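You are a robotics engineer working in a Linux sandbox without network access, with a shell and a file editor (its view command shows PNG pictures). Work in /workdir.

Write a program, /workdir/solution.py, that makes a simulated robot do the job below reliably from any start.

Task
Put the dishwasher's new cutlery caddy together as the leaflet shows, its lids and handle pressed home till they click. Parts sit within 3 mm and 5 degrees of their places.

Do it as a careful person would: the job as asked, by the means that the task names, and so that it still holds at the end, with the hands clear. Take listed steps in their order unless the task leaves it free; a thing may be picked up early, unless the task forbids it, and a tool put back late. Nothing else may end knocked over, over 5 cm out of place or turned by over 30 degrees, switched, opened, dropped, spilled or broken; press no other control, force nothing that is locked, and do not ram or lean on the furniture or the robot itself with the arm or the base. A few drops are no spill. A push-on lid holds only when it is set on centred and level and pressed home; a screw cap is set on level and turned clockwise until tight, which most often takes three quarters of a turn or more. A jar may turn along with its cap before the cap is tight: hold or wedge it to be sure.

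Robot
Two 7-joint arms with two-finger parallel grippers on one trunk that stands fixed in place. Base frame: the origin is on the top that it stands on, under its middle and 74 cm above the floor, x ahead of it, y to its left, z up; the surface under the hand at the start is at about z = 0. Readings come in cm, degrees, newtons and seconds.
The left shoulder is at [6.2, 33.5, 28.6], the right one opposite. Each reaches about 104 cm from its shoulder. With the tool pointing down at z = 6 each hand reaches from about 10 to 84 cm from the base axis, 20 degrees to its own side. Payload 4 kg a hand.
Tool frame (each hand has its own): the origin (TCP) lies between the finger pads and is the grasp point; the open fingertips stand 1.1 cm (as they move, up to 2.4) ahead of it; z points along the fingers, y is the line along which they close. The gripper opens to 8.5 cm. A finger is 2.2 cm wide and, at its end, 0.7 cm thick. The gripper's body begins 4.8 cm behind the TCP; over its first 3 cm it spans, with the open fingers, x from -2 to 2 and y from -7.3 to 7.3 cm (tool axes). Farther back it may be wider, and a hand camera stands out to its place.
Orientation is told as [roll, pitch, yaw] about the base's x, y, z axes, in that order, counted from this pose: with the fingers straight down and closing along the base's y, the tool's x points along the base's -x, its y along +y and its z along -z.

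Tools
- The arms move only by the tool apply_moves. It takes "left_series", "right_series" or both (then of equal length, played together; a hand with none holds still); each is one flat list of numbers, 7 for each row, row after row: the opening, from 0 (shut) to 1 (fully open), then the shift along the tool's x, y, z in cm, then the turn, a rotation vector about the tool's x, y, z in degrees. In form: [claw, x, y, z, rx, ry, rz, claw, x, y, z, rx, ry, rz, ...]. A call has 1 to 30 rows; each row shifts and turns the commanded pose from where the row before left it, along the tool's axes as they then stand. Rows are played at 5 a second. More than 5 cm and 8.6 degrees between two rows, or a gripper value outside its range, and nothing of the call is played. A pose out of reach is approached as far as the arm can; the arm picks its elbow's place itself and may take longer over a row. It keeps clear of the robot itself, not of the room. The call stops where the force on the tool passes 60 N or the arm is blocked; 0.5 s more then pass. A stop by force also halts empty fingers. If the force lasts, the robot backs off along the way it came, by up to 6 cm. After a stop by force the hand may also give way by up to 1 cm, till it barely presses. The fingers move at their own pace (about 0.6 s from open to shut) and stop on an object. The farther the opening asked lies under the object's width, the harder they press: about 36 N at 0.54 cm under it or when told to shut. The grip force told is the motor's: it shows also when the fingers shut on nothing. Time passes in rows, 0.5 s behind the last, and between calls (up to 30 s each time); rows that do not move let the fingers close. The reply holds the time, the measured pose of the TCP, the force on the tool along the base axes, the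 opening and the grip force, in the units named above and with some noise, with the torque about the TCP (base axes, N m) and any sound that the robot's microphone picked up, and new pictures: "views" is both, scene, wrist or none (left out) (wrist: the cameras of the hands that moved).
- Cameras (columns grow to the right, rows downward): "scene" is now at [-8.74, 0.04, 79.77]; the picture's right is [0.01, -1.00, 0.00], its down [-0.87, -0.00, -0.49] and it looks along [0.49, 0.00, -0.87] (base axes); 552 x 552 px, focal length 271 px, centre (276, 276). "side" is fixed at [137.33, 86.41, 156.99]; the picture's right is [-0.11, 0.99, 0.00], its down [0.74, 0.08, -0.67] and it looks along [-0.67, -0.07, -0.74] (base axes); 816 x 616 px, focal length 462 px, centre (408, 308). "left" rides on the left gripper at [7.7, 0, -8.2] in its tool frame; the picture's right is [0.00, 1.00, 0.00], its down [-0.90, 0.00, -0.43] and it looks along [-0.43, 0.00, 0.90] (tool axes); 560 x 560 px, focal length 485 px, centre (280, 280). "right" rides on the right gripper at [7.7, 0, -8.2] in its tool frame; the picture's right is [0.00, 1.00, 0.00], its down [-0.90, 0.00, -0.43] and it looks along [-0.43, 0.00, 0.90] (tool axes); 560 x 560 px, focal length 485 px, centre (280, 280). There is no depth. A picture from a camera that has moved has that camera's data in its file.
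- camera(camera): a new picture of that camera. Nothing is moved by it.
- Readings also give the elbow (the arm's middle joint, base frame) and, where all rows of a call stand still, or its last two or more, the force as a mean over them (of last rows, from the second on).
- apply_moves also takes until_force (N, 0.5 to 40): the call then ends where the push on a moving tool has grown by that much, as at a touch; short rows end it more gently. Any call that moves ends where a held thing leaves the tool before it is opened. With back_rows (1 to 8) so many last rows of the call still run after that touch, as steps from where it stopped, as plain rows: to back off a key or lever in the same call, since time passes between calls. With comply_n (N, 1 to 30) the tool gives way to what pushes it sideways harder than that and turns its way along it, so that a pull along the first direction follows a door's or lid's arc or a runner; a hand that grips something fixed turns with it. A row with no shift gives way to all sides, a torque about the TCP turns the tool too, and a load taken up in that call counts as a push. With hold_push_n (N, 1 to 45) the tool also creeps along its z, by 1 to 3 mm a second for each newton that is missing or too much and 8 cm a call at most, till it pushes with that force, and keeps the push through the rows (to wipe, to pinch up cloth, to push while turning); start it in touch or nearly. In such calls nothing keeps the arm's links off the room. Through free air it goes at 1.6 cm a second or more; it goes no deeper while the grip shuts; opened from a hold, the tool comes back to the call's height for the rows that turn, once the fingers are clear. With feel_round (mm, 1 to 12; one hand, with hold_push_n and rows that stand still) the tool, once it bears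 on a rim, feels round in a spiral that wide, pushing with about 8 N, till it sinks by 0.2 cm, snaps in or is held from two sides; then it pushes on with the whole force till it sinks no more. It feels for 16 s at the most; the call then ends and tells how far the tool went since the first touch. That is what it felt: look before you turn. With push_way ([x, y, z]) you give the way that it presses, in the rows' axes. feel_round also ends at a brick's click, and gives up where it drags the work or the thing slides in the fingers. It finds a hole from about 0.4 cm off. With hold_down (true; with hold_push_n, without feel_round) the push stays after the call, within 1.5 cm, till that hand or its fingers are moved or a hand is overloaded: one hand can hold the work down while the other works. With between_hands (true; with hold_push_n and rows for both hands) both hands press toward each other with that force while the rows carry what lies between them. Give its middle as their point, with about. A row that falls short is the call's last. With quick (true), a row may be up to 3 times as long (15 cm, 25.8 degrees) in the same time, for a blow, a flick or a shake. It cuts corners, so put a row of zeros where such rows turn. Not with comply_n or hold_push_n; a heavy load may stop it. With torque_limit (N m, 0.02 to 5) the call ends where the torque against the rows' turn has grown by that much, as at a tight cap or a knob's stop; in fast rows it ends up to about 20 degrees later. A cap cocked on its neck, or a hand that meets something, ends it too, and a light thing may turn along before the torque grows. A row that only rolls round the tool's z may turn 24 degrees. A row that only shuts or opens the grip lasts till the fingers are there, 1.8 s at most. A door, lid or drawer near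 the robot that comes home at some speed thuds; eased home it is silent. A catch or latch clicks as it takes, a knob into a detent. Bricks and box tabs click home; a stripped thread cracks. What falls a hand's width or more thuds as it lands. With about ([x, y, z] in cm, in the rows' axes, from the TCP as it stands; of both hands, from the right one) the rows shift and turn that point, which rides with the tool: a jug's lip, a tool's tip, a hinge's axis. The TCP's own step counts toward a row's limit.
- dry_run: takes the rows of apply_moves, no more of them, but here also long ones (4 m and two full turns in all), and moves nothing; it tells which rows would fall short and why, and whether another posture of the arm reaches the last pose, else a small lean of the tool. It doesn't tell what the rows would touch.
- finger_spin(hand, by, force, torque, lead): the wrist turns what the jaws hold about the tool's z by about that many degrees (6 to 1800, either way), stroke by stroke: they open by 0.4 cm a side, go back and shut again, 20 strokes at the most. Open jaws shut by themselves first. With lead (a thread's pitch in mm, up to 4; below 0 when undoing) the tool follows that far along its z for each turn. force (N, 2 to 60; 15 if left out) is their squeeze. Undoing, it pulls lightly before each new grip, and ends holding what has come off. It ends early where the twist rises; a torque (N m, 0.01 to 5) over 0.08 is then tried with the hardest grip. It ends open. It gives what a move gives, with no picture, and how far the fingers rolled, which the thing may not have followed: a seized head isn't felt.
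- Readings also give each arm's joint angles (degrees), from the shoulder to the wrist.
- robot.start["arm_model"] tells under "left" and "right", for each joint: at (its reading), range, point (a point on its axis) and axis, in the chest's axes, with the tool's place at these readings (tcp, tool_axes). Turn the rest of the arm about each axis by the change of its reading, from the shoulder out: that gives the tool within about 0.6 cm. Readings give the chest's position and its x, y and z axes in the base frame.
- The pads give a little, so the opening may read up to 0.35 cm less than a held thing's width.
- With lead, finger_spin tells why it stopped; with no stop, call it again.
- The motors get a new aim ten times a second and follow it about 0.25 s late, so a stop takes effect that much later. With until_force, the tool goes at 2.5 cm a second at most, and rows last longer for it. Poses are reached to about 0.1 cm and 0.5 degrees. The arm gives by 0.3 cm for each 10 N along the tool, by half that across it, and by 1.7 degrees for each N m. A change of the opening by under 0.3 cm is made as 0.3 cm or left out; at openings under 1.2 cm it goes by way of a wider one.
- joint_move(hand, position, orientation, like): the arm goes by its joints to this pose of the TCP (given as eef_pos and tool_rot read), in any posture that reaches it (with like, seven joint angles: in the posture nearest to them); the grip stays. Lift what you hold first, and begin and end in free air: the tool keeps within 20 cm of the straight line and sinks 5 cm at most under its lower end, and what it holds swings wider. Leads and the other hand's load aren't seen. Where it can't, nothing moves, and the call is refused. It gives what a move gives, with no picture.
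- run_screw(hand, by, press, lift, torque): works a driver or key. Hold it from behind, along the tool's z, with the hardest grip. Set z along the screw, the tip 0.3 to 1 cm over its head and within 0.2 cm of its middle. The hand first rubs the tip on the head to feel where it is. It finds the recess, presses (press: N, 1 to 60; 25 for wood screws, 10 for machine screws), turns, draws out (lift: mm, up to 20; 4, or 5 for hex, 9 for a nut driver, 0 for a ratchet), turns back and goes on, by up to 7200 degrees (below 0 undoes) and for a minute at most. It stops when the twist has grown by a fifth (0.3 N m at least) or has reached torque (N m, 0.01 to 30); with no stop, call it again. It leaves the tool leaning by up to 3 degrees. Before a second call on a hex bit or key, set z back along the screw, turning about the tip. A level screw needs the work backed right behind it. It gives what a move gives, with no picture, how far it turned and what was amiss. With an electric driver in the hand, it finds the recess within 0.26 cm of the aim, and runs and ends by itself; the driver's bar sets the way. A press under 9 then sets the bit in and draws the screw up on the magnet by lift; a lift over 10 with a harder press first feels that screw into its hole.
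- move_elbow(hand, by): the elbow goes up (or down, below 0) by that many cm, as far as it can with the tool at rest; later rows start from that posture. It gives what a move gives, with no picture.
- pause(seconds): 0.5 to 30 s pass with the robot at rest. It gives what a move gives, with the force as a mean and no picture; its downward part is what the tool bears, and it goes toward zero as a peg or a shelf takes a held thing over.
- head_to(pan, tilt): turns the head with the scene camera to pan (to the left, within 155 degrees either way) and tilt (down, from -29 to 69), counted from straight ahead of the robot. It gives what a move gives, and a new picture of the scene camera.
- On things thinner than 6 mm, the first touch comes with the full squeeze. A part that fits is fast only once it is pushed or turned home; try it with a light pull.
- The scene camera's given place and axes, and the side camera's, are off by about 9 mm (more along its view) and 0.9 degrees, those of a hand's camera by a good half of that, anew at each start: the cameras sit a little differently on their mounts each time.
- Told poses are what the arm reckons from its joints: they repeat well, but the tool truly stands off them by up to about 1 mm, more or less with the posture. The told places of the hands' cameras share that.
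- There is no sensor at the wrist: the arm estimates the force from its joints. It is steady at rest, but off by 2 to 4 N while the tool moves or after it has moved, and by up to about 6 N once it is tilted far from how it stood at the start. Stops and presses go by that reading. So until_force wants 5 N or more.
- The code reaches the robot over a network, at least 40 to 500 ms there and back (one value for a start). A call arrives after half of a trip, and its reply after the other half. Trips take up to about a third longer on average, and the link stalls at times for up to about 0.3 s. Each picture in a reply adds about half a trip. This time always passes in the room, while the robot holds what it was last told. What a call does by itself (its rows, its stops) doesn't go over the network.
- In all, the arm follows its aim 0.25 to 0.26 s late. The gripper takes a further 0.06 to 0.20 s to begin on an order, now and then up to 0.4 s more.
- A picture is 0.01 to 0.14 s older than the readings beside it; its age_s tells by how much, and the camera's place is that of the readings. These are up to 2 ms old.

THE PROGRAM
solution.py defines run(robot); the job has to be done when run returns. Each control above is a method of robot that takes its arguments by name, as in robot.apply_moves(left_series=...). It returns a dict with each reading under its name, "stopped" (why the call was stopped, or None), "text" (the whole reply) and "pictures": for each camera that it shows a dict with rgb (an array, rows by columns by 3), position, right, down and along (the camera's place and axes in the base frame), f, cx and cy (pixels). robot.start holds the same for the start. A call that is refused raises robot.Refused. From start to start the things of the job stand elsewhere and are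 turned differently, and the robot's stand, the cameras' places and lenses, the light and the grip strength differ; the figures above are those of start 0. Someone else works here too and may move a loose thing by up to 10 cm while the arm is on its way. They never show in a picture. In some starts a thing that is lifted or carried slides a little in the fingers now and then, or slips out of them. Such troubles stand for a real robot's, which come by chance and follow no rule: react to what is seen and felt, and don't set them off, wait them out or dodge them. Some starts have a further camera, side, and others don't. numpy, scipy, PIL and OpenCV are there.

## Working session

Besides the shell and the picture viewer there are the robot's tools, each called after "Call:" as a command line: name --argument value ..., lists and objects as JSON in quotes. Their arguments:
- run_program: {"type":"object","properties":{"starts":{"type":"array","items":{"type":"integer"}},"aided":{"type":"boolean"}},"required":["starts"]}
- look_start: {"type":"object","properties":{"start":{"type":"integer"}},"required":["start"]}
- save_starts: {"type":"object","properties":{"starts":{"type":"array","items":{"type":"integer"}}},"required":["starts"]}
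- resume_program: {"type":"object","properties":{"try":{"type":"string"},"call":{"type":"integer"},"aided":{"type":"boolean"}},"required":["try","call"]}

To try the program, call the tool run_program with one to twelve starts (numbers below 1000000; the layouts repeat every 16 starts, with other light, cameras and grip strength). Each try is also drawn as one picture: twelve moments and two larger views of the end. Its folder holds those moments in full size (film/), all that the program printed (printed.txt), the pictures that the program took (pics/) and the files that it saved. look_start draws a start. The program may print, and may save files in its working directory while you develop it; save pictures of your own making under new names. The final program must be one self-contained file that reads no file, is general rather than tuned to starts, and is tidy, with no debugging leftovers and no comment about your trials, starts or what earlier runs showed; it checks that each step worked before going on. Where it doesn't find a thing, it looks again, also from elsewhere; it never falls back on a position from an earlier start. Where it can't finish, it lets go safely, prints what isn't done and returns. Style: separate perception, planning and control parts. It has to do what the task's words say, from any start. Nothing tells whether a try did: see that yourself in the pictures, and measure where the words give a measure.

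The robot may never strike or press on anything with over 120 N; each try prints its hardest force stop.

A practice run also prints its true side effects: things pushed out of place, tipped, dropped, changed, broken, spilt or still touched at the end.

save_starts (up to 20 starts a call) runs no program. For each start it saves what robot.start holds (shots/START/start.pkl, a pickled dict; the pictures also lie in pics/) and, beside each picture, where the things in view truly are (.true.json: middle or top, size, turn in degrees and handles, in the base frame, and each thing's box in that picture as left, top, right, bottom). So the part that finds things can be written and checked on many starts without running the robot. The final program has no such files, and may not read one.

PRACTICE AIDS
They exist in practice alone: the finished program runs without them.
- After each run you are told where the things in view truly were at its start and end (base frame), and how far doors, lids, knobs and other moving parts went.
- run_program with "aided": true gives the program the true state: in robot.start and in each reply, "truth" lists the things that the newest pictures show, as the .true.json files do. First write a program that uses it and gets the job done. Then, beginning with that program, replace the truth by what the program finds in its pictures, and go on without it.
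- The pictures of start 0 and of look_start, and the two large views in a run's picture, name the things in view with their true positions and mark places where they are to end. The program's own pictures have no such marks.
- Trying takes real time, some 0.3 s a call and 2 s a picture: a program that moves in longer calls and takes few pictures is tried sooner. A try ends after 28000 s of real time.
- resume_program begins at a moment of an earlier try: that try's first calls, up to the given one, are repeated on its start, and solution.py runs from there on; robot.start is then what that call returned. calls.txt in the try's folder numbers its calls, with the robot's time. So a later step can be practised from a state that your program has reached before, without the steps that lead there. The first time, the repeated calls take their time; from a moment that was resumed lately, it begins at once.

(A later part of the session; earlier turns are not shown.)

```bash
cd /workdir; cat src/e_planning.py src/f_control.py
```

```text
# ----------------------------------------------------------------------------------------------
# Planning
# ----------------------------------------------------------------------------------------------

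class Trouble(Exception):
    """A step did not go as planned."""


FINGERS_DOWN = frame(turn=(180, 0, 0))
HALF_TURN = frame(turn=(0, 0, 180))
UPPER_ARM, FOREARM, WRIST_IN_TOOL = 42.1, 31.4, (0, 0, -31.0)

# The leaflet's steps: each part's place in the shell's frame, whose y runs along the shell.
STEPS = (
    [(LONG_DIVIDER, frame((0, 0, -0.05), (0, 0, 90)))]
    + [(CROSS_DIVIDER, frame((0, row * CELL_PITCH, -0.05))) for row in (0, 1, -1)]
    + [(BLUE_LID, frame((2.9 * side, row * CELL_PITCH, 0.3))) for side in (1, -1) for row in (-0.5, 0.5)]
    + [(ORANGE_LID, frame((2.9 * side, -1.5 * side * CELL_PITCH, 0.3))) for side in (1, -1)]
    + [(HANDLE, frame((0, 0, 5.7), (0, 0, 90)))])


@dataclass(eq=False)
class Part:
    shape: Shape
    pose: np.ndarray

    def boxes(self):
        return [box.moved(self.pose) for box in self.shape.solids]


class Bench:
    """What is known of the table: the shell, the loose parts and, in the shell's frame, the fitted ones."""

    def __init__(self, shoulders):
        self.shell = None
        self.loose, self.fitted = [], []
        self.back = 50.0
        self.posts = [Box.spanning((x - 5, x + 5), (y - 5, y + 5), (0, z + 6))
                      for x, y, z in [*shoulders, (0, 0, 40)]]

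    def caddy_boxes(self):
        return [box.moved(self.shell.pose) for part in self.fitted for box in part.boxes()]

    def boxes(self, without=None):
        parts = [part for part in [self.shell, *self.loose] if part not in (None, without)]
        return [box for part in parts for box in part.boxes()] + (self.caddy_boxes() if self.shell else [])

    def obstacles(self, without=None):
        """All known things, the robot's posts and the room behind the parts, where the leaflet leans."""
        behind = Box.spanning((0, 30), (-90, 90), (0, 31)).moved(frame((self.back, 0, 0), (0, 30, 0)))
        return self.boxes(without) + self.posts + [behind]


def pointing_down(position, bearing, lean=0.0):
    """The tool pose with the camera's side toward a bearing and the fingers leaning toward that side."""
    return frame(position, (0, 0, bearing)) @ FINGERS_DOWN @ frame(turn=(0, lean, 0))


def aimed_at(tool, point, range_):
    """The tool pose, turned like the given one, whose camera has the point in the middle of its picture."""
    return shifted(tool, *(point - place(tool @ CAMERA_IN_TOOL, (0, 0, range_))))


def posture(shoulder, tool):
    """The angles of an arm with its elbow up: its bearing, shoulder, elbow, wrist bend and wrist turn."""
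    reach = place(tool, WRIST_IN_TOOL) - shoulder
    span = np.linalg.norm(reach)
    bearing = np.arctan2(reach[1], reach[0])
    elbow = np.arccos(np.clip((span ** 2 - UPPER_ARM ** 2 - FOREARM ** 2) / (2 * UPPER_ARM * FOREARM), -1, 1))
    upper = np.arccos(reach[2] / span) - np.arctan2(FOREARM * np.sin(elbow), UPPER_ARM + FOREARM * np.cos(elbow))
    forearm = [*np.sin(upper + elbow) * np.array([np.cos(bearing), np.sin(bearing)]), np.cos(upper + elbow)]
    bend = np.arccos(np.clip(tool[:3, 2] @ forearm, -1, 1))
    return (*np.degrees([bearing, upper, elbow, bend]), wrapped(heading(tool) - np.degrees(bearing)))


def strain(shoulder, tool):
    """How awkward a pose is for an arm: 0 when easy, infinite when out of its reach."""
    bearing, upper, elbow, bend, turn = posture(shoulder, tool)
    if abs(bearing) > 115 or upper < -25 or not 15 < elbow < 142 or bend > 111 or abs(turn) > 150:
        return np.inf
    excess = np.array([(15 - upper) / 15, (elbow - 132) / 10, (bend - 100) / 10, (abs(turn) - 110) / 40])
    return float((np.maximum(excess, 0) ** 2).sum() + 0.1 * (turn / 150) ** 2)


def between(shoulder, start, goal):
    """Poses on the straight way to the goal that turn the wrist the way its range allows."""
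    first, last = posture(shoulder, start), posture(shoulder, goal)
    spin = last[0] - first[0] + last[4] - first[4]
    rest = turn_between(start, frame(turn=(0, 0, -spin)) @ goal)
    count = int(max(1, np.ceil(distance(start, goal) / 4.8), np.ceil((abs(spin) + np.linalg.norm(rest)) / 8.4)))
    poses = []
    for share in np.arange(1, count + 1) / count:
        pose = frame(turn=(0, 0, share * spin)) @ start @ frame(turn=share * rest)
        pose[:3, 3] = start[:3, 3] + share * (goal[:3, 3] - start[:3, 3])
        poses.append(pose)
    return poses


def clearance(poses, boxes, obstacles):
    """The least gap between the obstacles and some boxes that ride with the tool through these poses."""
    body = np.vstack([box.surface(1.2) for box in boxes])
    points = np.vstack([place(pose, body) for pose in poses])
    low, high = points.min(0), points.max(0)
    gap = 5.0
    for box in obstacles:
        extent = np.abs(box.pose[:3, :3]) @ box.half + gap
        if (box.pose[:3, 3] + extent > low).all() and (box.pose[:3, 3] - extent < high).all():
            near = points[(np.abs(points - box.pose[:3, 3]) < extent).all(1)]
            gap = box.gaps(near).min(initial=gap)
    return float(gap)


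def route(shoulder, start, goal, boxes, obstacles):
    """Up, across and down, at the lowest height that leaves room under the hand and its load."""
    parts_level = Box.spanning((-50, 100), (-100, 100), (0, BOARD_TOP + HANDLE_HEIGHT))
    for height in np.arange(max(start[2, 3], goal[2, 3]), 46, 2.0):
        across = [at_height(start, height)] + between(shoulder, at_height(start, height), at_height(goal, height))
        if clearance(across, boxes, obstacles + [parts_level]) > 2.5:
            return across + [goal]
    return None


def viewpoints(shoulder, point, range_, turn=None, lean=25.0):
    """Poses from which a hand's camera sees a point, by ease and by nearness to a wished turn and lean."""
    bearing = np.degrees(np.arctan2(point[1] - shoulder[1], point[0] - shoulder[0]))
    ranked = []
    for spin, tip in itertools.product(range(-135, 136, 15), range(-10, 26, 5)):
        tool = aimed_at(pointing_down((0, 0, 0), bearing + spin, tip), point, range_)
        wish = ((tip - lean) / 20) ** 2 + (0 if turn is None else ((spin - turn) / 25) ** 2)
        ranked.append((strain(shoulder, tool) + wish, tool))
    return [tool for cost, tool in sorted(ranked, key=lambda entry: entry[0]) if cost < np.inf]


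@dataclass
class Hold:
    """How a kind of part is held. Heights are in the part's frame."""
    width: float
    opening: float      # of the fingers as they come and go
    top: float          # where the gripped stretch begins
    tips: float         # how far down the fingers reach
    range_: float       # from how far it is looked at


HOLDS = {
    LONG_DIVIDER: Hold(0.4, 2.2, 0, -3.4, 33),
    CROSS_DIVIDER: Hold(0.4, 2.2, 0, -3.4, 26),
    BLUE_LID: Hold(0.5, 2.0, 1.5, 0.2, 23),
    ORANGE_LID: Hold(0.5, 2.0, 1.5, 0.2, 23),
    HANDLE: Hold(1.6, 4.0, 0, -2.9, 35),
}


def grasps(shape):
    """Tool poses in a part's frame, each with what its lean costs."""
    hold = HOLDS[shape]
    middle = (hold.top + hold.tips) / 2
    for lean, bearing in itertools.product(range(-30, 31, 6), (0, 180)):
        slant = np.radians(abs(lean))
        beyond = (middle - hold.tips - 1.1 * np.sin(slant)) / np.cos(slant)
        yield (lean / 15) ** 2, pointing_down((0, 0, middle), bearing, lean) @ frame((0, 0, beyond - FINGER_REACH))


def placing(shoulder, seat, grip):
    """Of a seat's two ways round, the one that is easier for the arm, and its strain."""
    def cost(pose):
        return strain(shoulder, shifted(pose @ inverse(grip), z=6))
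    best = min(seat, seat @ HALF_TURN, key=cost)
    return best, cost(best)


def jaws_aligned(grip):
    """A part's pose in the tool's frame once the jaws have centred it and squared it up."""
    across = np.array([0.0, np.sign(grip[1, 1]), 0.0])
    along = grip[:3, 0] * [1, 0, 1] / np.linalg.norm(grip[::2, 0])
    aligned = frame(grip[:3, 3] * [1, 0, 1])
    aligned[:3, :3] = np.column_stack([along, across, np.cross(along, across)])
    return aligned


# ----------------------------------------------------------------------------------------------
# Control
# ----------------------------------------------------------------------------------------------

class Dropped(Trouble):
    """The held part has left the fingers."""


class Hand:
    """One arm. It keeps track of the commanded pose and turns poses into rows."""

    AIM_STEP = 0.1      # the arm follows its aim in steps of this size

    def __init__(self, robot, side):
        self.robot, self.side = robot, side
        model = robot.start["arm_model"][side]
        self.shoulder = np.add(robot.start["chest position"], model["point"][1])
        self.joint_sense = np.sign(model["axis"][0][2])
        self.load = None        # the held part, with its pose in the tool's frame
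        self.mount = np.eye(4)
        self.claw = 1.0
        self.clicks = 0
        self._read(robot.start)
        self.aim = self.pose

    def _read(self, reply):
        self.pose = frame(reply[self.side + "_eef_pos"])
        turn = Rotation.from_euler("xyz", reply[self.side + "_tool_rot"], degrees=True)
        self.pose[:3, :3] = turn.as_matrix() @ np.diag([-1.0, 1.0, -1.0])
        self.opening = reply[self.side + "_opening"]
        self.force = np.array(reply[self.side + "_force"])
        self.joints = reply[self.side + "_joint angles"]

    def _rows(self, poses, step, turn_step=8.5):
        """The rows that lead from the commanded pose through these poses."""
        rows, here = [], self.aim
        for pose in poses:
            shift, turn = pose[:3, 3] - here[:3, 3], turn_between(here, pose)
            count = int(max(1, np.ceil(np.linalg.norm(shift) / step), np.ceil(np.linalg.norm(turn) / turn_step)))
            for _ in range(count):
                rows.append([*(shift @ here[:3, :3] / count), *(turn / count)])
                here = here @ frame(rows[-1][:3], rows[-1][3:])
        return rows

    def _series(self, rows):
        return {self.side + "_series": [float(value) for row in rows for value in (self.claw, *row)]}

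    def _play(self, rows, picture=False, **options):
        """Plays rows until they end or are stopped, and returns the last reply."""
        while True:
            batch, rows = rows[:30], rows[30:]
            views = "wrist" if picture and not rows else "none"
            reply = self.robot.apply_moves(views=views, **self._series(batch), **options)
            self._read(reply)
            self.clicks += "click" in str(reply.get("sound", ""))
            for row in batch:
                self.aim = self.aim @ frame(row[:3], row[3:])
            astray = distance(self.aim, self.pose) > 0.3 or np.linalg.norm(turn_between(self.aim, self.pose)) > 1.2
            if reply["stopped"] or astray and not rows:
                self.aim = self.pose
            if reply["stopped"] and "left the tool" in reply["stopped"]:
                raise Dropped("the part slipped out of the fingers")
            if reply["stopped"] or not rows:
                return reply

    def move(self, poses, step=4.9, look=False, rest=True):
        """Goes through the poses in free air and comes to rest. With look, returns the view from there."""
        reply = self._play(self._rows(poses + poses[-1:] * (2 if look else int(rest)), step), picture=look)
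        if reply["stopped"] or distance(self.pose, poses[-1]) > 1.0:
            raise Trouble(f"the {self.side} arm did not get to its goal ({reply['stopped'] or 'out of reach'})")
        return self._view(reply["pictures"][self.side]) if look else None

    def look(self):
        return self.move([self.aim], look=True)

    def _view(self, picture):
        axes = np.column_stack([picture["right"], picture["down"], picture["along"]])
        position = self.pose[:3, 3] + axes @ CAMERA_IN_TOOL[:3, :3].T @ CAMERA_IN_TOOL[:3, 3]
        fingers = [box.grown(0.15).moved(self.pose) for box in finger_boxes(self.opening)]
        return View({**picture, "position": position}, self.mount, fingers)

    def centre(self, goal, point):
        """Corrects sideways until a point that rides with the tool is as near to its place as it gets."""
        for _ in range(3):
            steps = np.round((place(goal, point) - place(self.pose, point))[:2] / self.AIM_STEP / 1.1)
            if not steps.any():
                break
            self.move([shifted(self.aim, *(steps * self.AIM_STEP))])

    def lower(self, depth, force=6.0, step=0.5):
        """Goes straight down by at most this much, and tells whether something pushed back that hard."""
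        return bool(self._play(self._rows([shifted(self.aim, z=-depth)], step), until_force=force)["stopped"])

    def lift(self, height, step=1.5):
        self.move([shifted(self.aim, z=height)], step, rest=False)

    def relax(self):
        """Takes the push off the tool."""
        self._play(self._rows([shifted(self.aim, z=0.03 * max(0.0, self.force[2] - 3))], 0.5))

    def tidy_posture(self):
        """Untwists an arm whose first and third joints have wound up against each other."""
        if abs(self.joints[2]) > 75:
            bearing, upper, elbow, bend, turn = posture(self.shoulder, self.pose)
            like = [bearing * self.joint_sense, upper, 0, elbow, 0, bend, turn * self.joint_sense]
            angles = Rotation.from_matrix(self.pose[:3, :3] @ np.diag([-1, 1, -1])).as_euler("xyz", degrees=True)
            try:
                self._read(self.robot.joint_move(hand=self.side, position=self.pose[:3, 3].tolist(),
                                                 orientation=angles.tolist(), like=np.array(like).tolist()))
            except self.robot.Refused:
                return
            self.aim = self.pose

    def set_opening(self, opening):
        self.claw = opening / 8.5
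        self._play(self._rows([self.aim], 1.0))

    def reaches(self, poses):
        rows = self._rows(poses, 100.0, 170.0)
        return self.side + " hand would fall short" not in self.robot.dry_run(**self._series(rows))
```

```bash
cd /workdir; cat src/g_job.py; cat build.sh w/z_dev.py w/z_trace.py
```

```text
# ----------------------------------------------------------------------------------------------
# The job
# ----------------------------------------------------------------------------------------------

WANTED = {SHELL: 1, LONG_DIVIDER: 1, CROSS_DIVIDER: 3, HANDLE: 1, BLUE_LID: 4, ORANGE_LID: 2}
SURE = {SHELL: 0.75, LONG_DIVIDER: 0.8, CROSS_DIVIDER: 0.8, HANDLE: 0.65, BLUE_LID: 0.85, ORANGE_LID: 0.85}
SURVEY = ((29, 34), (31, 8), (33, -34), (31, -14), (40, -25), (20, 15), (20, -15), (40, 25), (28, -50), (28, 48))


def trusted(shape, sighting):
    enough = {SHELL: 150, HANDLE: 90, CROSS_DIVIDER: 80}.get(shape, 140)
    return sighting.support >= SURE[shape] and sighting.points >= enough


class Assembly:
    def __init__(self, robot):
        self.hands = [Hand(robot, "left"), Hand(robot, "right")]
        self.bench = Bench([hand.shoulder for hand in self.hands])
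        self.busy = set(self.hands)

    # Getting about

    def way(self, hand, goal):
        boxes = hand_boxes(hand.opening) + (hand.load.boxes() if hand.load else [])
        return route(hand.shoulder, hand.aim, goal, boxes, self.bench.obstacles())

    def use(self, hand):
        """Makes room for one hand."""
        for other in self.busy - {hand}:
            self.park(other)
        self.busy = {hand}

    def park(self, hand):
        side = np.sign(hand.shoulder[1])
        rest = pointing_down((hand.shoulder[0] + 30, hand.shoulder[1] + 30 * side, 30), 0)
        hand.move(self.way(hand, rest))
        hand.tidy_posture()

    def travel(self, hand, goals, look=False):
        """Goes to the first of some poses that is free and in reach."""
        self.use(hand)
        boxes = hand_boxes(hand.opening) + (hand.load.boxes() if hand.load else [])
        free = (goal for goal in goals if clearance([goal], boxes, self.bench.obstacles()) > 0.8)
        for goal in itertools.islice(free, 6):
            poses = self.way(hand, goal)
            if poses and hand.reaches(poses):
                return hand.move(poses, look=look)
        raise Trouble(f"the {hand.side} hand has no free way to its goal")

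    def view_of(self, hand, point, range_, turn=None, lean=25.0):
        return self.travel(hand, viewpoints(hand.shoulder, np.array(point, float), range_, turn, lean), look=True)

    # Finding things

    def missing(self, shape):
        known = [part for part in [self.bench.shell, *self.bench.loose, *self.bench.fitted] if part]
        return WANTED[shape] - sum(part.shape is shape for part in known)

    def note_parts(self, view, middle, radius):
        """Adds the parts still missing that a view shows."""
        for shape in filter(self.missing, WANTED):
            screens = [box.grown(0.8) for box in self.bench.boxes()]
            for sighting in search(shape, view, middle, radius, screens, self.missing(shape) + 1):
                taken = (any(distance(part.pose, sighting.pose) < 4 for part in self.bench.loose)
                         or clearance([sighting.pose], shape.solids, self.bench.boxes()) < -0.6)
                if trusted(shape, sighting) and self.missing(shape) and not taken:
                    if shape is SHELL:
                        self.note_shell(sighting.pose)
                    else:
                        self.bench.loose.append(Part(shape, sighting.pose))

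    def note_shell(self, pose):
        self.bench.shell = Part(SHELL, frame(pose[:3, 3], (0, 0, wrapped(heading(pose), 180))))

    def survey(self):
        """Looks over the table from one place after another until no part is missing."""
        for spot in SURVEY:
            if not any(map(self.missing, WANTED)):
                break
            hand = self.hands[0 if spot[1] > 0 else 1]
            self.note_parts(self.view_of(hand, (*spot, 0), 47), spot, 22)
        if self.bench.shell is None:
            raise Trouble("the shell was not found")
        self.bench.back = max(box.surface(50)[:, 0].max() for box in self.bench.boxes()) + 3

    def calibrate(self, hand):
        """Learns how the hand's camera sits from the shell as seen from five sides."""
        side = np.sign(hand.shoulder[1])
        views, poses = [], []
        for turn, lean in ((135, 25), (65, 5), (0, -10), (-65, 5), (-135, 25)):
            shell = self.bench.shell.pose
            view = self.view_of(hand, shell[:3, 3], 31, turn * side, lean)
            sighting = refine(SHELL, view, shell)
            if trusted(SHELL, sighting):
                views.append(view)
                poses.append(sighting.pose)
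        hand.mount, shell, misfit = calibrate_camera(views, poses)
        self.note_shell(shell)

    # Picking up

    def options(self, part, seat):
        """The ways to take a part and bring it to its seat, easiest first: each a hand and its grasp."""
        ranked = []
        for hand, (cost, grasp) in itertools.product(self.hands, grasps(part.shape)):
            tool = part.pose @ grasp
            cost += strain(hand.shoulder, tool) + strain(hand.shoulder, shifted(tool, z=10))
            cost += placing(hand.shoulder, self.bench.shell.pose @ seat, inverse(grasp))[1]
            ranked.append((cost + distance(frame(hand.shoulder), tool) / 30, hand, grasp))
        boxes, obstacles = hand_boxes(HOLDS[part.shape].opening), self.bench.obstacles(without=part)
        for cost, hand, grasp in sorted(ranked, key=lambda entry: entry[0]):
            descent = [shifted(part.pose @ grasp, z=z) for z in range(0, 15, 2)]
            if cost < np.inf and clearance(descent, boxes, obstacles) > 0.3:
                yield hand, grasp

    def examine(self, part, seat):
        """Brings a hand over a part and measures its pose. Returns the hand, its grasp and the view."""
        for hand, grasp in itertools.islice(self.options(part, seat), 6):
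            self.use(hand)
            tool = part.pose @ grasp
            over = aimed_at(tool, part.pose[:3, 3], HOLDS[part.shape].range_)
            poses = self.way(hand, over)
            if poses and hand.reaches(poses + [shifted(tool, z=5), tool]):
                break
        else:
            raise Trouble(f"the {part.shape.name} is out of reach")
        hand.claw = 1.0
        view = hand.move(poses, look=True)
        sighting = refine(part.shape, view, part.pose, self.bench.boxes(without=part))
        if not trusted(part.shape, sighting):
            raise Trouble(f"the {part.shape.name} is not where it was")
        turned = abs(wrapped(heading(sighting.pose) - heading(part.pose))) > 90
        part.pose = sighting.pose @ HALF_TURN if turned else sighting.pose
        return hand, grasp, view

    def pick(self, part, seat):
        shape, hold = part.shape, HOLDS[part.shape]
        hand, grasp, first = self.examine(part, seat)
        stand = (lambda pose: pose) if shape in LIDS else level
        approach = hold.top - hold.tips + 2.5
        hand.claw = hold.opening / 8.5
        second = hand.move([shifted(stand(part.pose) @ grasp, z=approach)], look=True)
        sighting = fit_pose(shape, [first, second], part.pose, shape.spread, self.bench.boxes(without=part), 4)
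        part.pose = sighting.pose
        tool = stand(part.pose) @ grasp
        hand.move([shifted(tool, z=approach - 1.5)], rest=False)
        if hand.lower(hand.aim[2, 3] - tool[2, 3], force=8):
            raise Trouble(f"the fingers met something over the {shape.name}")
        hand.centre(tool, (0, 0, FINGER_REACH))
        hand.set_opening(0)
        if abs(hand.opening - hold.width) > 0.25:
            raise Trouble(f"the {shape.name} is not in the fingers")
        self.bench.loose.remove(part)
        hand.load = Part(shape, jaws_aligned(inverse(hand.pose) @ stand(part.pose)))
        hand.lift(4)
        return hand

    # Setting in

    def hover(self, hand, seat):
        """Carries the held part over its seat and measures both there. Returns the seat in the base frame."""
        shape = hand.load.shape
        height = -seat[2, 3] + shape.height + 3.0
        target, _ = placing(hand.shoulder, self.bench.shell.pose @ seat, hand.load.pose)
        way_round = inverse(self.bench.shell.pose) @ target
        view = self.travel(hand, [shifted(target, z=height) @ inverse(hand.load.pose)], look=True)
        if shape in LIDS:
            starts = [shifted(hand.pose @ hand.load.pose, z=-slide) for slide in np.arange(0, 1.3, 0.2)]
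            held = max((fit_pose(shape, [view], pose, (0.3, 0.05, 0.3, 1, 5, 1)) for pose in starts),
                       key=lambda fit: fit.support)
            hand.load.pose = inverse(hand.pose) @ held.pose
        screens = [box.moved(hand.pose).grown(0.1) for box in hand.load.boxes()]
        screens += [box.moved(self.bench.shell.pose) for part in self.bench.fitted if part.shape in LIDS
                    for box in part.boxes()]
        shell = fit_pose(SHELL, [view], self.bench.shell.pose, (0.15, 0.15, 0.05, 0.05, 0.05, 0.3), screens, 5)
        self.note_shell(shell.pose)
        return self.bench.shell.pose @ way_round

    def come_down(self, hand, target, gap):
        """Brings the held part's foot to a small gap over the rim, centred on the target."""
        goal = target @ inverse(hand.load.pose)
        foot = place(hand.load.pose, (0, 0, -hand.load.shape.height))
        hand.move([at_height(goal, hand.aim[2, 3])], step=1.0, rest=False)
        hand.lower(place(hand.pose, foot)[2] - self.bench.shell.pose[2, 3] - gap)
        hand.centre(goal, foot)
        return goal

    def set_divider(self, hand, target):
        goal = self.come_down(hand, target, 0.5)
        floor = goal[2, 3] - 0.4 if hand.load.shape is LONG_DIVIDER else goal[2, 3] + 0.4 - HOLDS[CROSS_DIVIDER].tips
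        middle = hand.aim
        for offset in [(0, 0), (1, 0), (-1, 0), (0, 1), (0, -1), (1, 1), (-1, -1), (1, -1), (-1, 1)]:
            if any(offset):
                hand.move([at_height(shifted(middle, *np.multiply(offset, 0.1)), hand.aim[2, 3])])
            if not hand.lower(hand.aim[2, 3] - floor) or hand.pose[2, 3] < goal[2, 3] + 2.5:
                break
            hand.lift(0.3)

    def set_lid(self, hand, target):
        goal = self.come_down(hand, target, 0.3)
        hand.lower(1.5, step=0.2)
        clicks = hand.clicks
        for force in (6, 6, 6, 6, 6, 6, 6):
            if hand.clicks == clicks:
                hand.lower(1.0, force, step=0.1)

    def set_handle(self, hand, target):
        goal = self.come_down(hand, target, 0.5)
        hand.lower(8, step=0.3)
        clicks = hand.clicks
        for force in (6, 6, 6, 6, 6, 6, 6):
            if hand.clicks == clicks:
                hand.lower(3.0, force, step=0.1)

    def let_go(self, hand):
        hand.relax()
        hand.set_opening(HOLDS[hand.load.shape].opening)
        hand.load = None
        hand.lift(7)

    def inspect(self, hand):
        """Measures the shell and all parts in it from above."""
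        hand.claw = 1.0
        view = self.view_of(hand, self.bench.shell.pose[:3, 3], 31)
        lids = [box.moved(self.bench.shell.pose) for part in self.bench.fitted if part.shape in LIDS
                for box in part.boxes()]
        shell = fit_pose(SHELL, [view], self.bench.shell.pose, (0.3, 0.3, 0.1, 0.05, 0.05, 1), lids, 5)
        self.note_shell(shell.pose)
        for part in self.bench.fitted:
            spread = (0.2, 0.2, 0.3, 3, 3, 2) if part.shape in LIDS else (0.1, 0.1, 0.1, 0.2, 0.2, 0.5)
            sighting = fit_pose(part.shape, [view], self.bench.shell.pose @ part.pose, spread,
                                () if part.shape in LIDS else lids, 3)
            part.pose = inverse(self.bench.shell.pose) @ sighting.pose
        hand.tidy_posture()

    def fit_part(self, shape, seat):
        target = self.bench.shell.pose @ seat
        part = min((part for part in self.bench.loose if part.shape is shape),
                   key=lambda part: distance(part.pose, target))
        hand = self.pick(part, seat)
        target = self.hover(hand, seat)
        if shape in LIDS:
            self.set_lid(hand, target)
        elif shape is HANDLE:
            self.set_handle(hand, target)
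        else:
            self.set_divider(hand, target)
        self.let_go(hand)
        self.bench.fitted.append(Part(shape, seat))
        self.inspect(hand)

    def run(self):
        self.survey()
        for hand in self.hands:
            self.calibrate(hand)
        for shape, seat in STEPS:
            self.fit_part(shape, seat)
        self.use(None)


def run(robot):
    Assembly(robot).run()
#!/bin/sh
# build.sh final | dev | exp FILE
cd /workdir
case $1 in
 final) cat src/*.py > solution.py;;
 dev) cat src/*.py w/z_dev.py w/z_trace.py > solution.py;;
 exp) cat src/*.py w/z_dev.py $2 > solution.py;;
esac
python3 -m py_compile solution.py && wc -l solution.py


# ================= development only =================
import pickle as _pickle, time as _time
np.set_printoptions(precision=2, suppress=True, linewidth=200)
def vec(T): return np.r_[T[:3,3],Rotation.from_matrix(T[:3,:3]).as_rotvec(degrees=True)]
def fmt(v,n=2): return '['+' '.join(f'{x:.{n}f}' for x in np.ravel(v))+']'
class Recorder:
    def __init__(s, robot):
        s._r=robot; s.start=robot.start; s.Refused=robot.Refused; s.log=[]; s.n=0; s.last=robot.start; s._keep('start',{},robot.start); s.truth=robot.start.get('truth')
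        s.seen={}
    def _keep(s,name,kw,r):
        q=dict(r); q['pictures']={c:{k:v for k,v in p.items() if k!='rgb'} for c,p in (r.get('pictures') or {}).items()}
        s.log.append((name,kw,q))
    def __getattr__(s,name):
        f=getattr(s._r,name)
        def call(**kw):
            s.n+=1
            try: r=f(**kw)
            except s.Refused as e:
                s.log.append((name,kw,{'refused':str(e)})); print('   !! refused',s.n,name,e); raise
            s._keep(name,kw,r); s.last=r
            if r.get('truth'): s.truth=r['truth']
            extra={k:v for k,v in r.items() if not k.startswith(('left_','right_','chest','head','pict','stopped')) and k not in('t','text','truth') and 'joints allow' not in k}
            if name!='dry_run' and (extra or (r.get('stopped') and 'as much as was asked' not in r['stopped'])): print('   !!',s.n,r.get('t'),r.get('stopped'),extra)
            return r
        return call
    def save(s): _pickle.dump(s.log,open('log.pkl','wb'))
REC=None
def true_of(name,p):
    c=[t for t in (REC.truth or []) if name.split()[0] in t['name'] and name.split()[-1] in t['name']]
    return min(c,key=lambda t:np.linalg.norm(np.array(t['centre'][:2])-p[:2])) if c else None
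def show(h,tag,name=None):
    s=f'   #{REC.n} t={REC.last.get("t")} {tag} {h.side[0]} {fmt(h.pose[:3,3])} rot{REC.last.get(h.side+"_tool_rot")} F{fmt(h.force,1)} o={h.opening}'
    t=name and true_of(name,h.pose[:3,3])
    if t: s+=f' | true {t["centre"]} yaw {t["yaw"]} tilt {t["tilt"]} rel {fmt(place(inverse(h.pose),t["centre"]))}'
    print(s)
if 'run' in globals(): _run=run
def run(robot):
    global REC
    import sys, traceback
    REC=Recorder(robot); t0=_time.time(); out=sys.stdout; sys.stdout=open('trace.txt','w',buffering=1)
    try: (experiment if 'experiment' in globals() else _run)(REC)
    except BaseException as e: traceback.print_exc(file=sys.stdout); print('EXC',repr(e),file=out)
    finally: sys.stdout=out; REC.save(); print('calls',REC.n,'real',round(_time.time()-t0),'cpu',round(_time.process_time()))
_depth=[0]
def _wrap(owner,name,after):
    f=getattr(owner,name) if owner else globals()[name]
    def g(*a,**k):
        _depth[0]+=1
        try: r=f(*a,**k)
        finally: _depth[0]-=1
        after(r,*a,**k); return r
    setattr(owner,name,g) if owner else globals().__setitem__(name,g)
def _nm(h): return h.load.shape.name if h.load else None
def _fit(r,shape,views,guess,*a,**k):
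    import sys
    if sys._getframe(2).f_code.co_name not in ('refine','<listcomp>','<genexpr>'): print(f'      #{REC.n} fit {shape.name} {r.support:.2f}/{r.points} d{fmt(vec(inverse(guess)@r.pose))} at{fmt(r.pose[:3,3])}')
_wrap(None,'fit_pose',_fit)
def _ref(r,shape,view,rough,*a,**k):
    import sys
    if sys._getframe(2).f_code.co_name not in ('search','<listcomp>') or r.support>.6: print(f'      #{REC.n} refine {shape.name} {r.support:.2f}/{r.points} at{fmt(r.pose[:3,3])} h{heading(r.pose):.1f} t{tilt(r.pose):.1f}')
_wrap(None,'refine',_ref)
_wrap(None,'calibrate_camera',lambda r,*a: print('   mount',fmt(vec(r[0])),'shell',fmt(vec(r[1])),'misfit %.2f'%r[2],len(a[0])))
_wrap(Hand,'lower',lambda r,h,d,force=6,**k: show(h,f'lower({d:.2f},{force}) {"HIT" if r else "free"}',_nm(h)))
_wrap(Hand,'lift',lambda r,h,d,**k: show(h,f'lift({d:.1f})',_nm(h)))
_wrap(Hand,'set_opening',lambda r,h,d: show(h,f'opening({d:.1f})',_nm(h)))
_wrap(Hand,'centre',lambda r,h,g,p: show(h,f'centre err{fmt((place(h.pose,p)-place(g,p))[:2])} rot{fmt(turn_between(g,h.pose),1)}',_nm(h)))
_wrap(Assembly,'hover',lambda r,s,h,*a: (show(h,'hover',_nm(h)),print('      grip',fmt(vec(h.load.pose@FINGERS_DOWN)),h.joints)))
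_wrap(Assembly,'pick',lambda h,s,*a: print('      grip',fmt(vec(h.load.pose@FINGERS_DOWN)),h.joints))
def _insp(r,s,*a):
    for p in s.bench.fitted: print('      fitted',p.shape.name,fmt(vec(p.pose)))
    _pickle.dump(dict(mounts=[h.mount for h in s.hands],shell=s.bench.shell.pose,back=s.bench.back,loose=[(p.shape.name,p.pose) for p in s.bench.loose],fitted=[(p.shape.name,p.pose) for p in s.bench.fitted]),open(f'state{len(s.bench.fitted)}.pkl','wb'))
_wrap(Assembly,'inspect',_insp)
_fp=Assembly.fit_part
def _fit_part(s,shape,seat): print('==',shape.name,fmt(seat[:3,3]),'#',REC.n,'t',REC.last.get('t')); return _fp(s,shape,seat)
Assembly.fit_part=_fit_part
```

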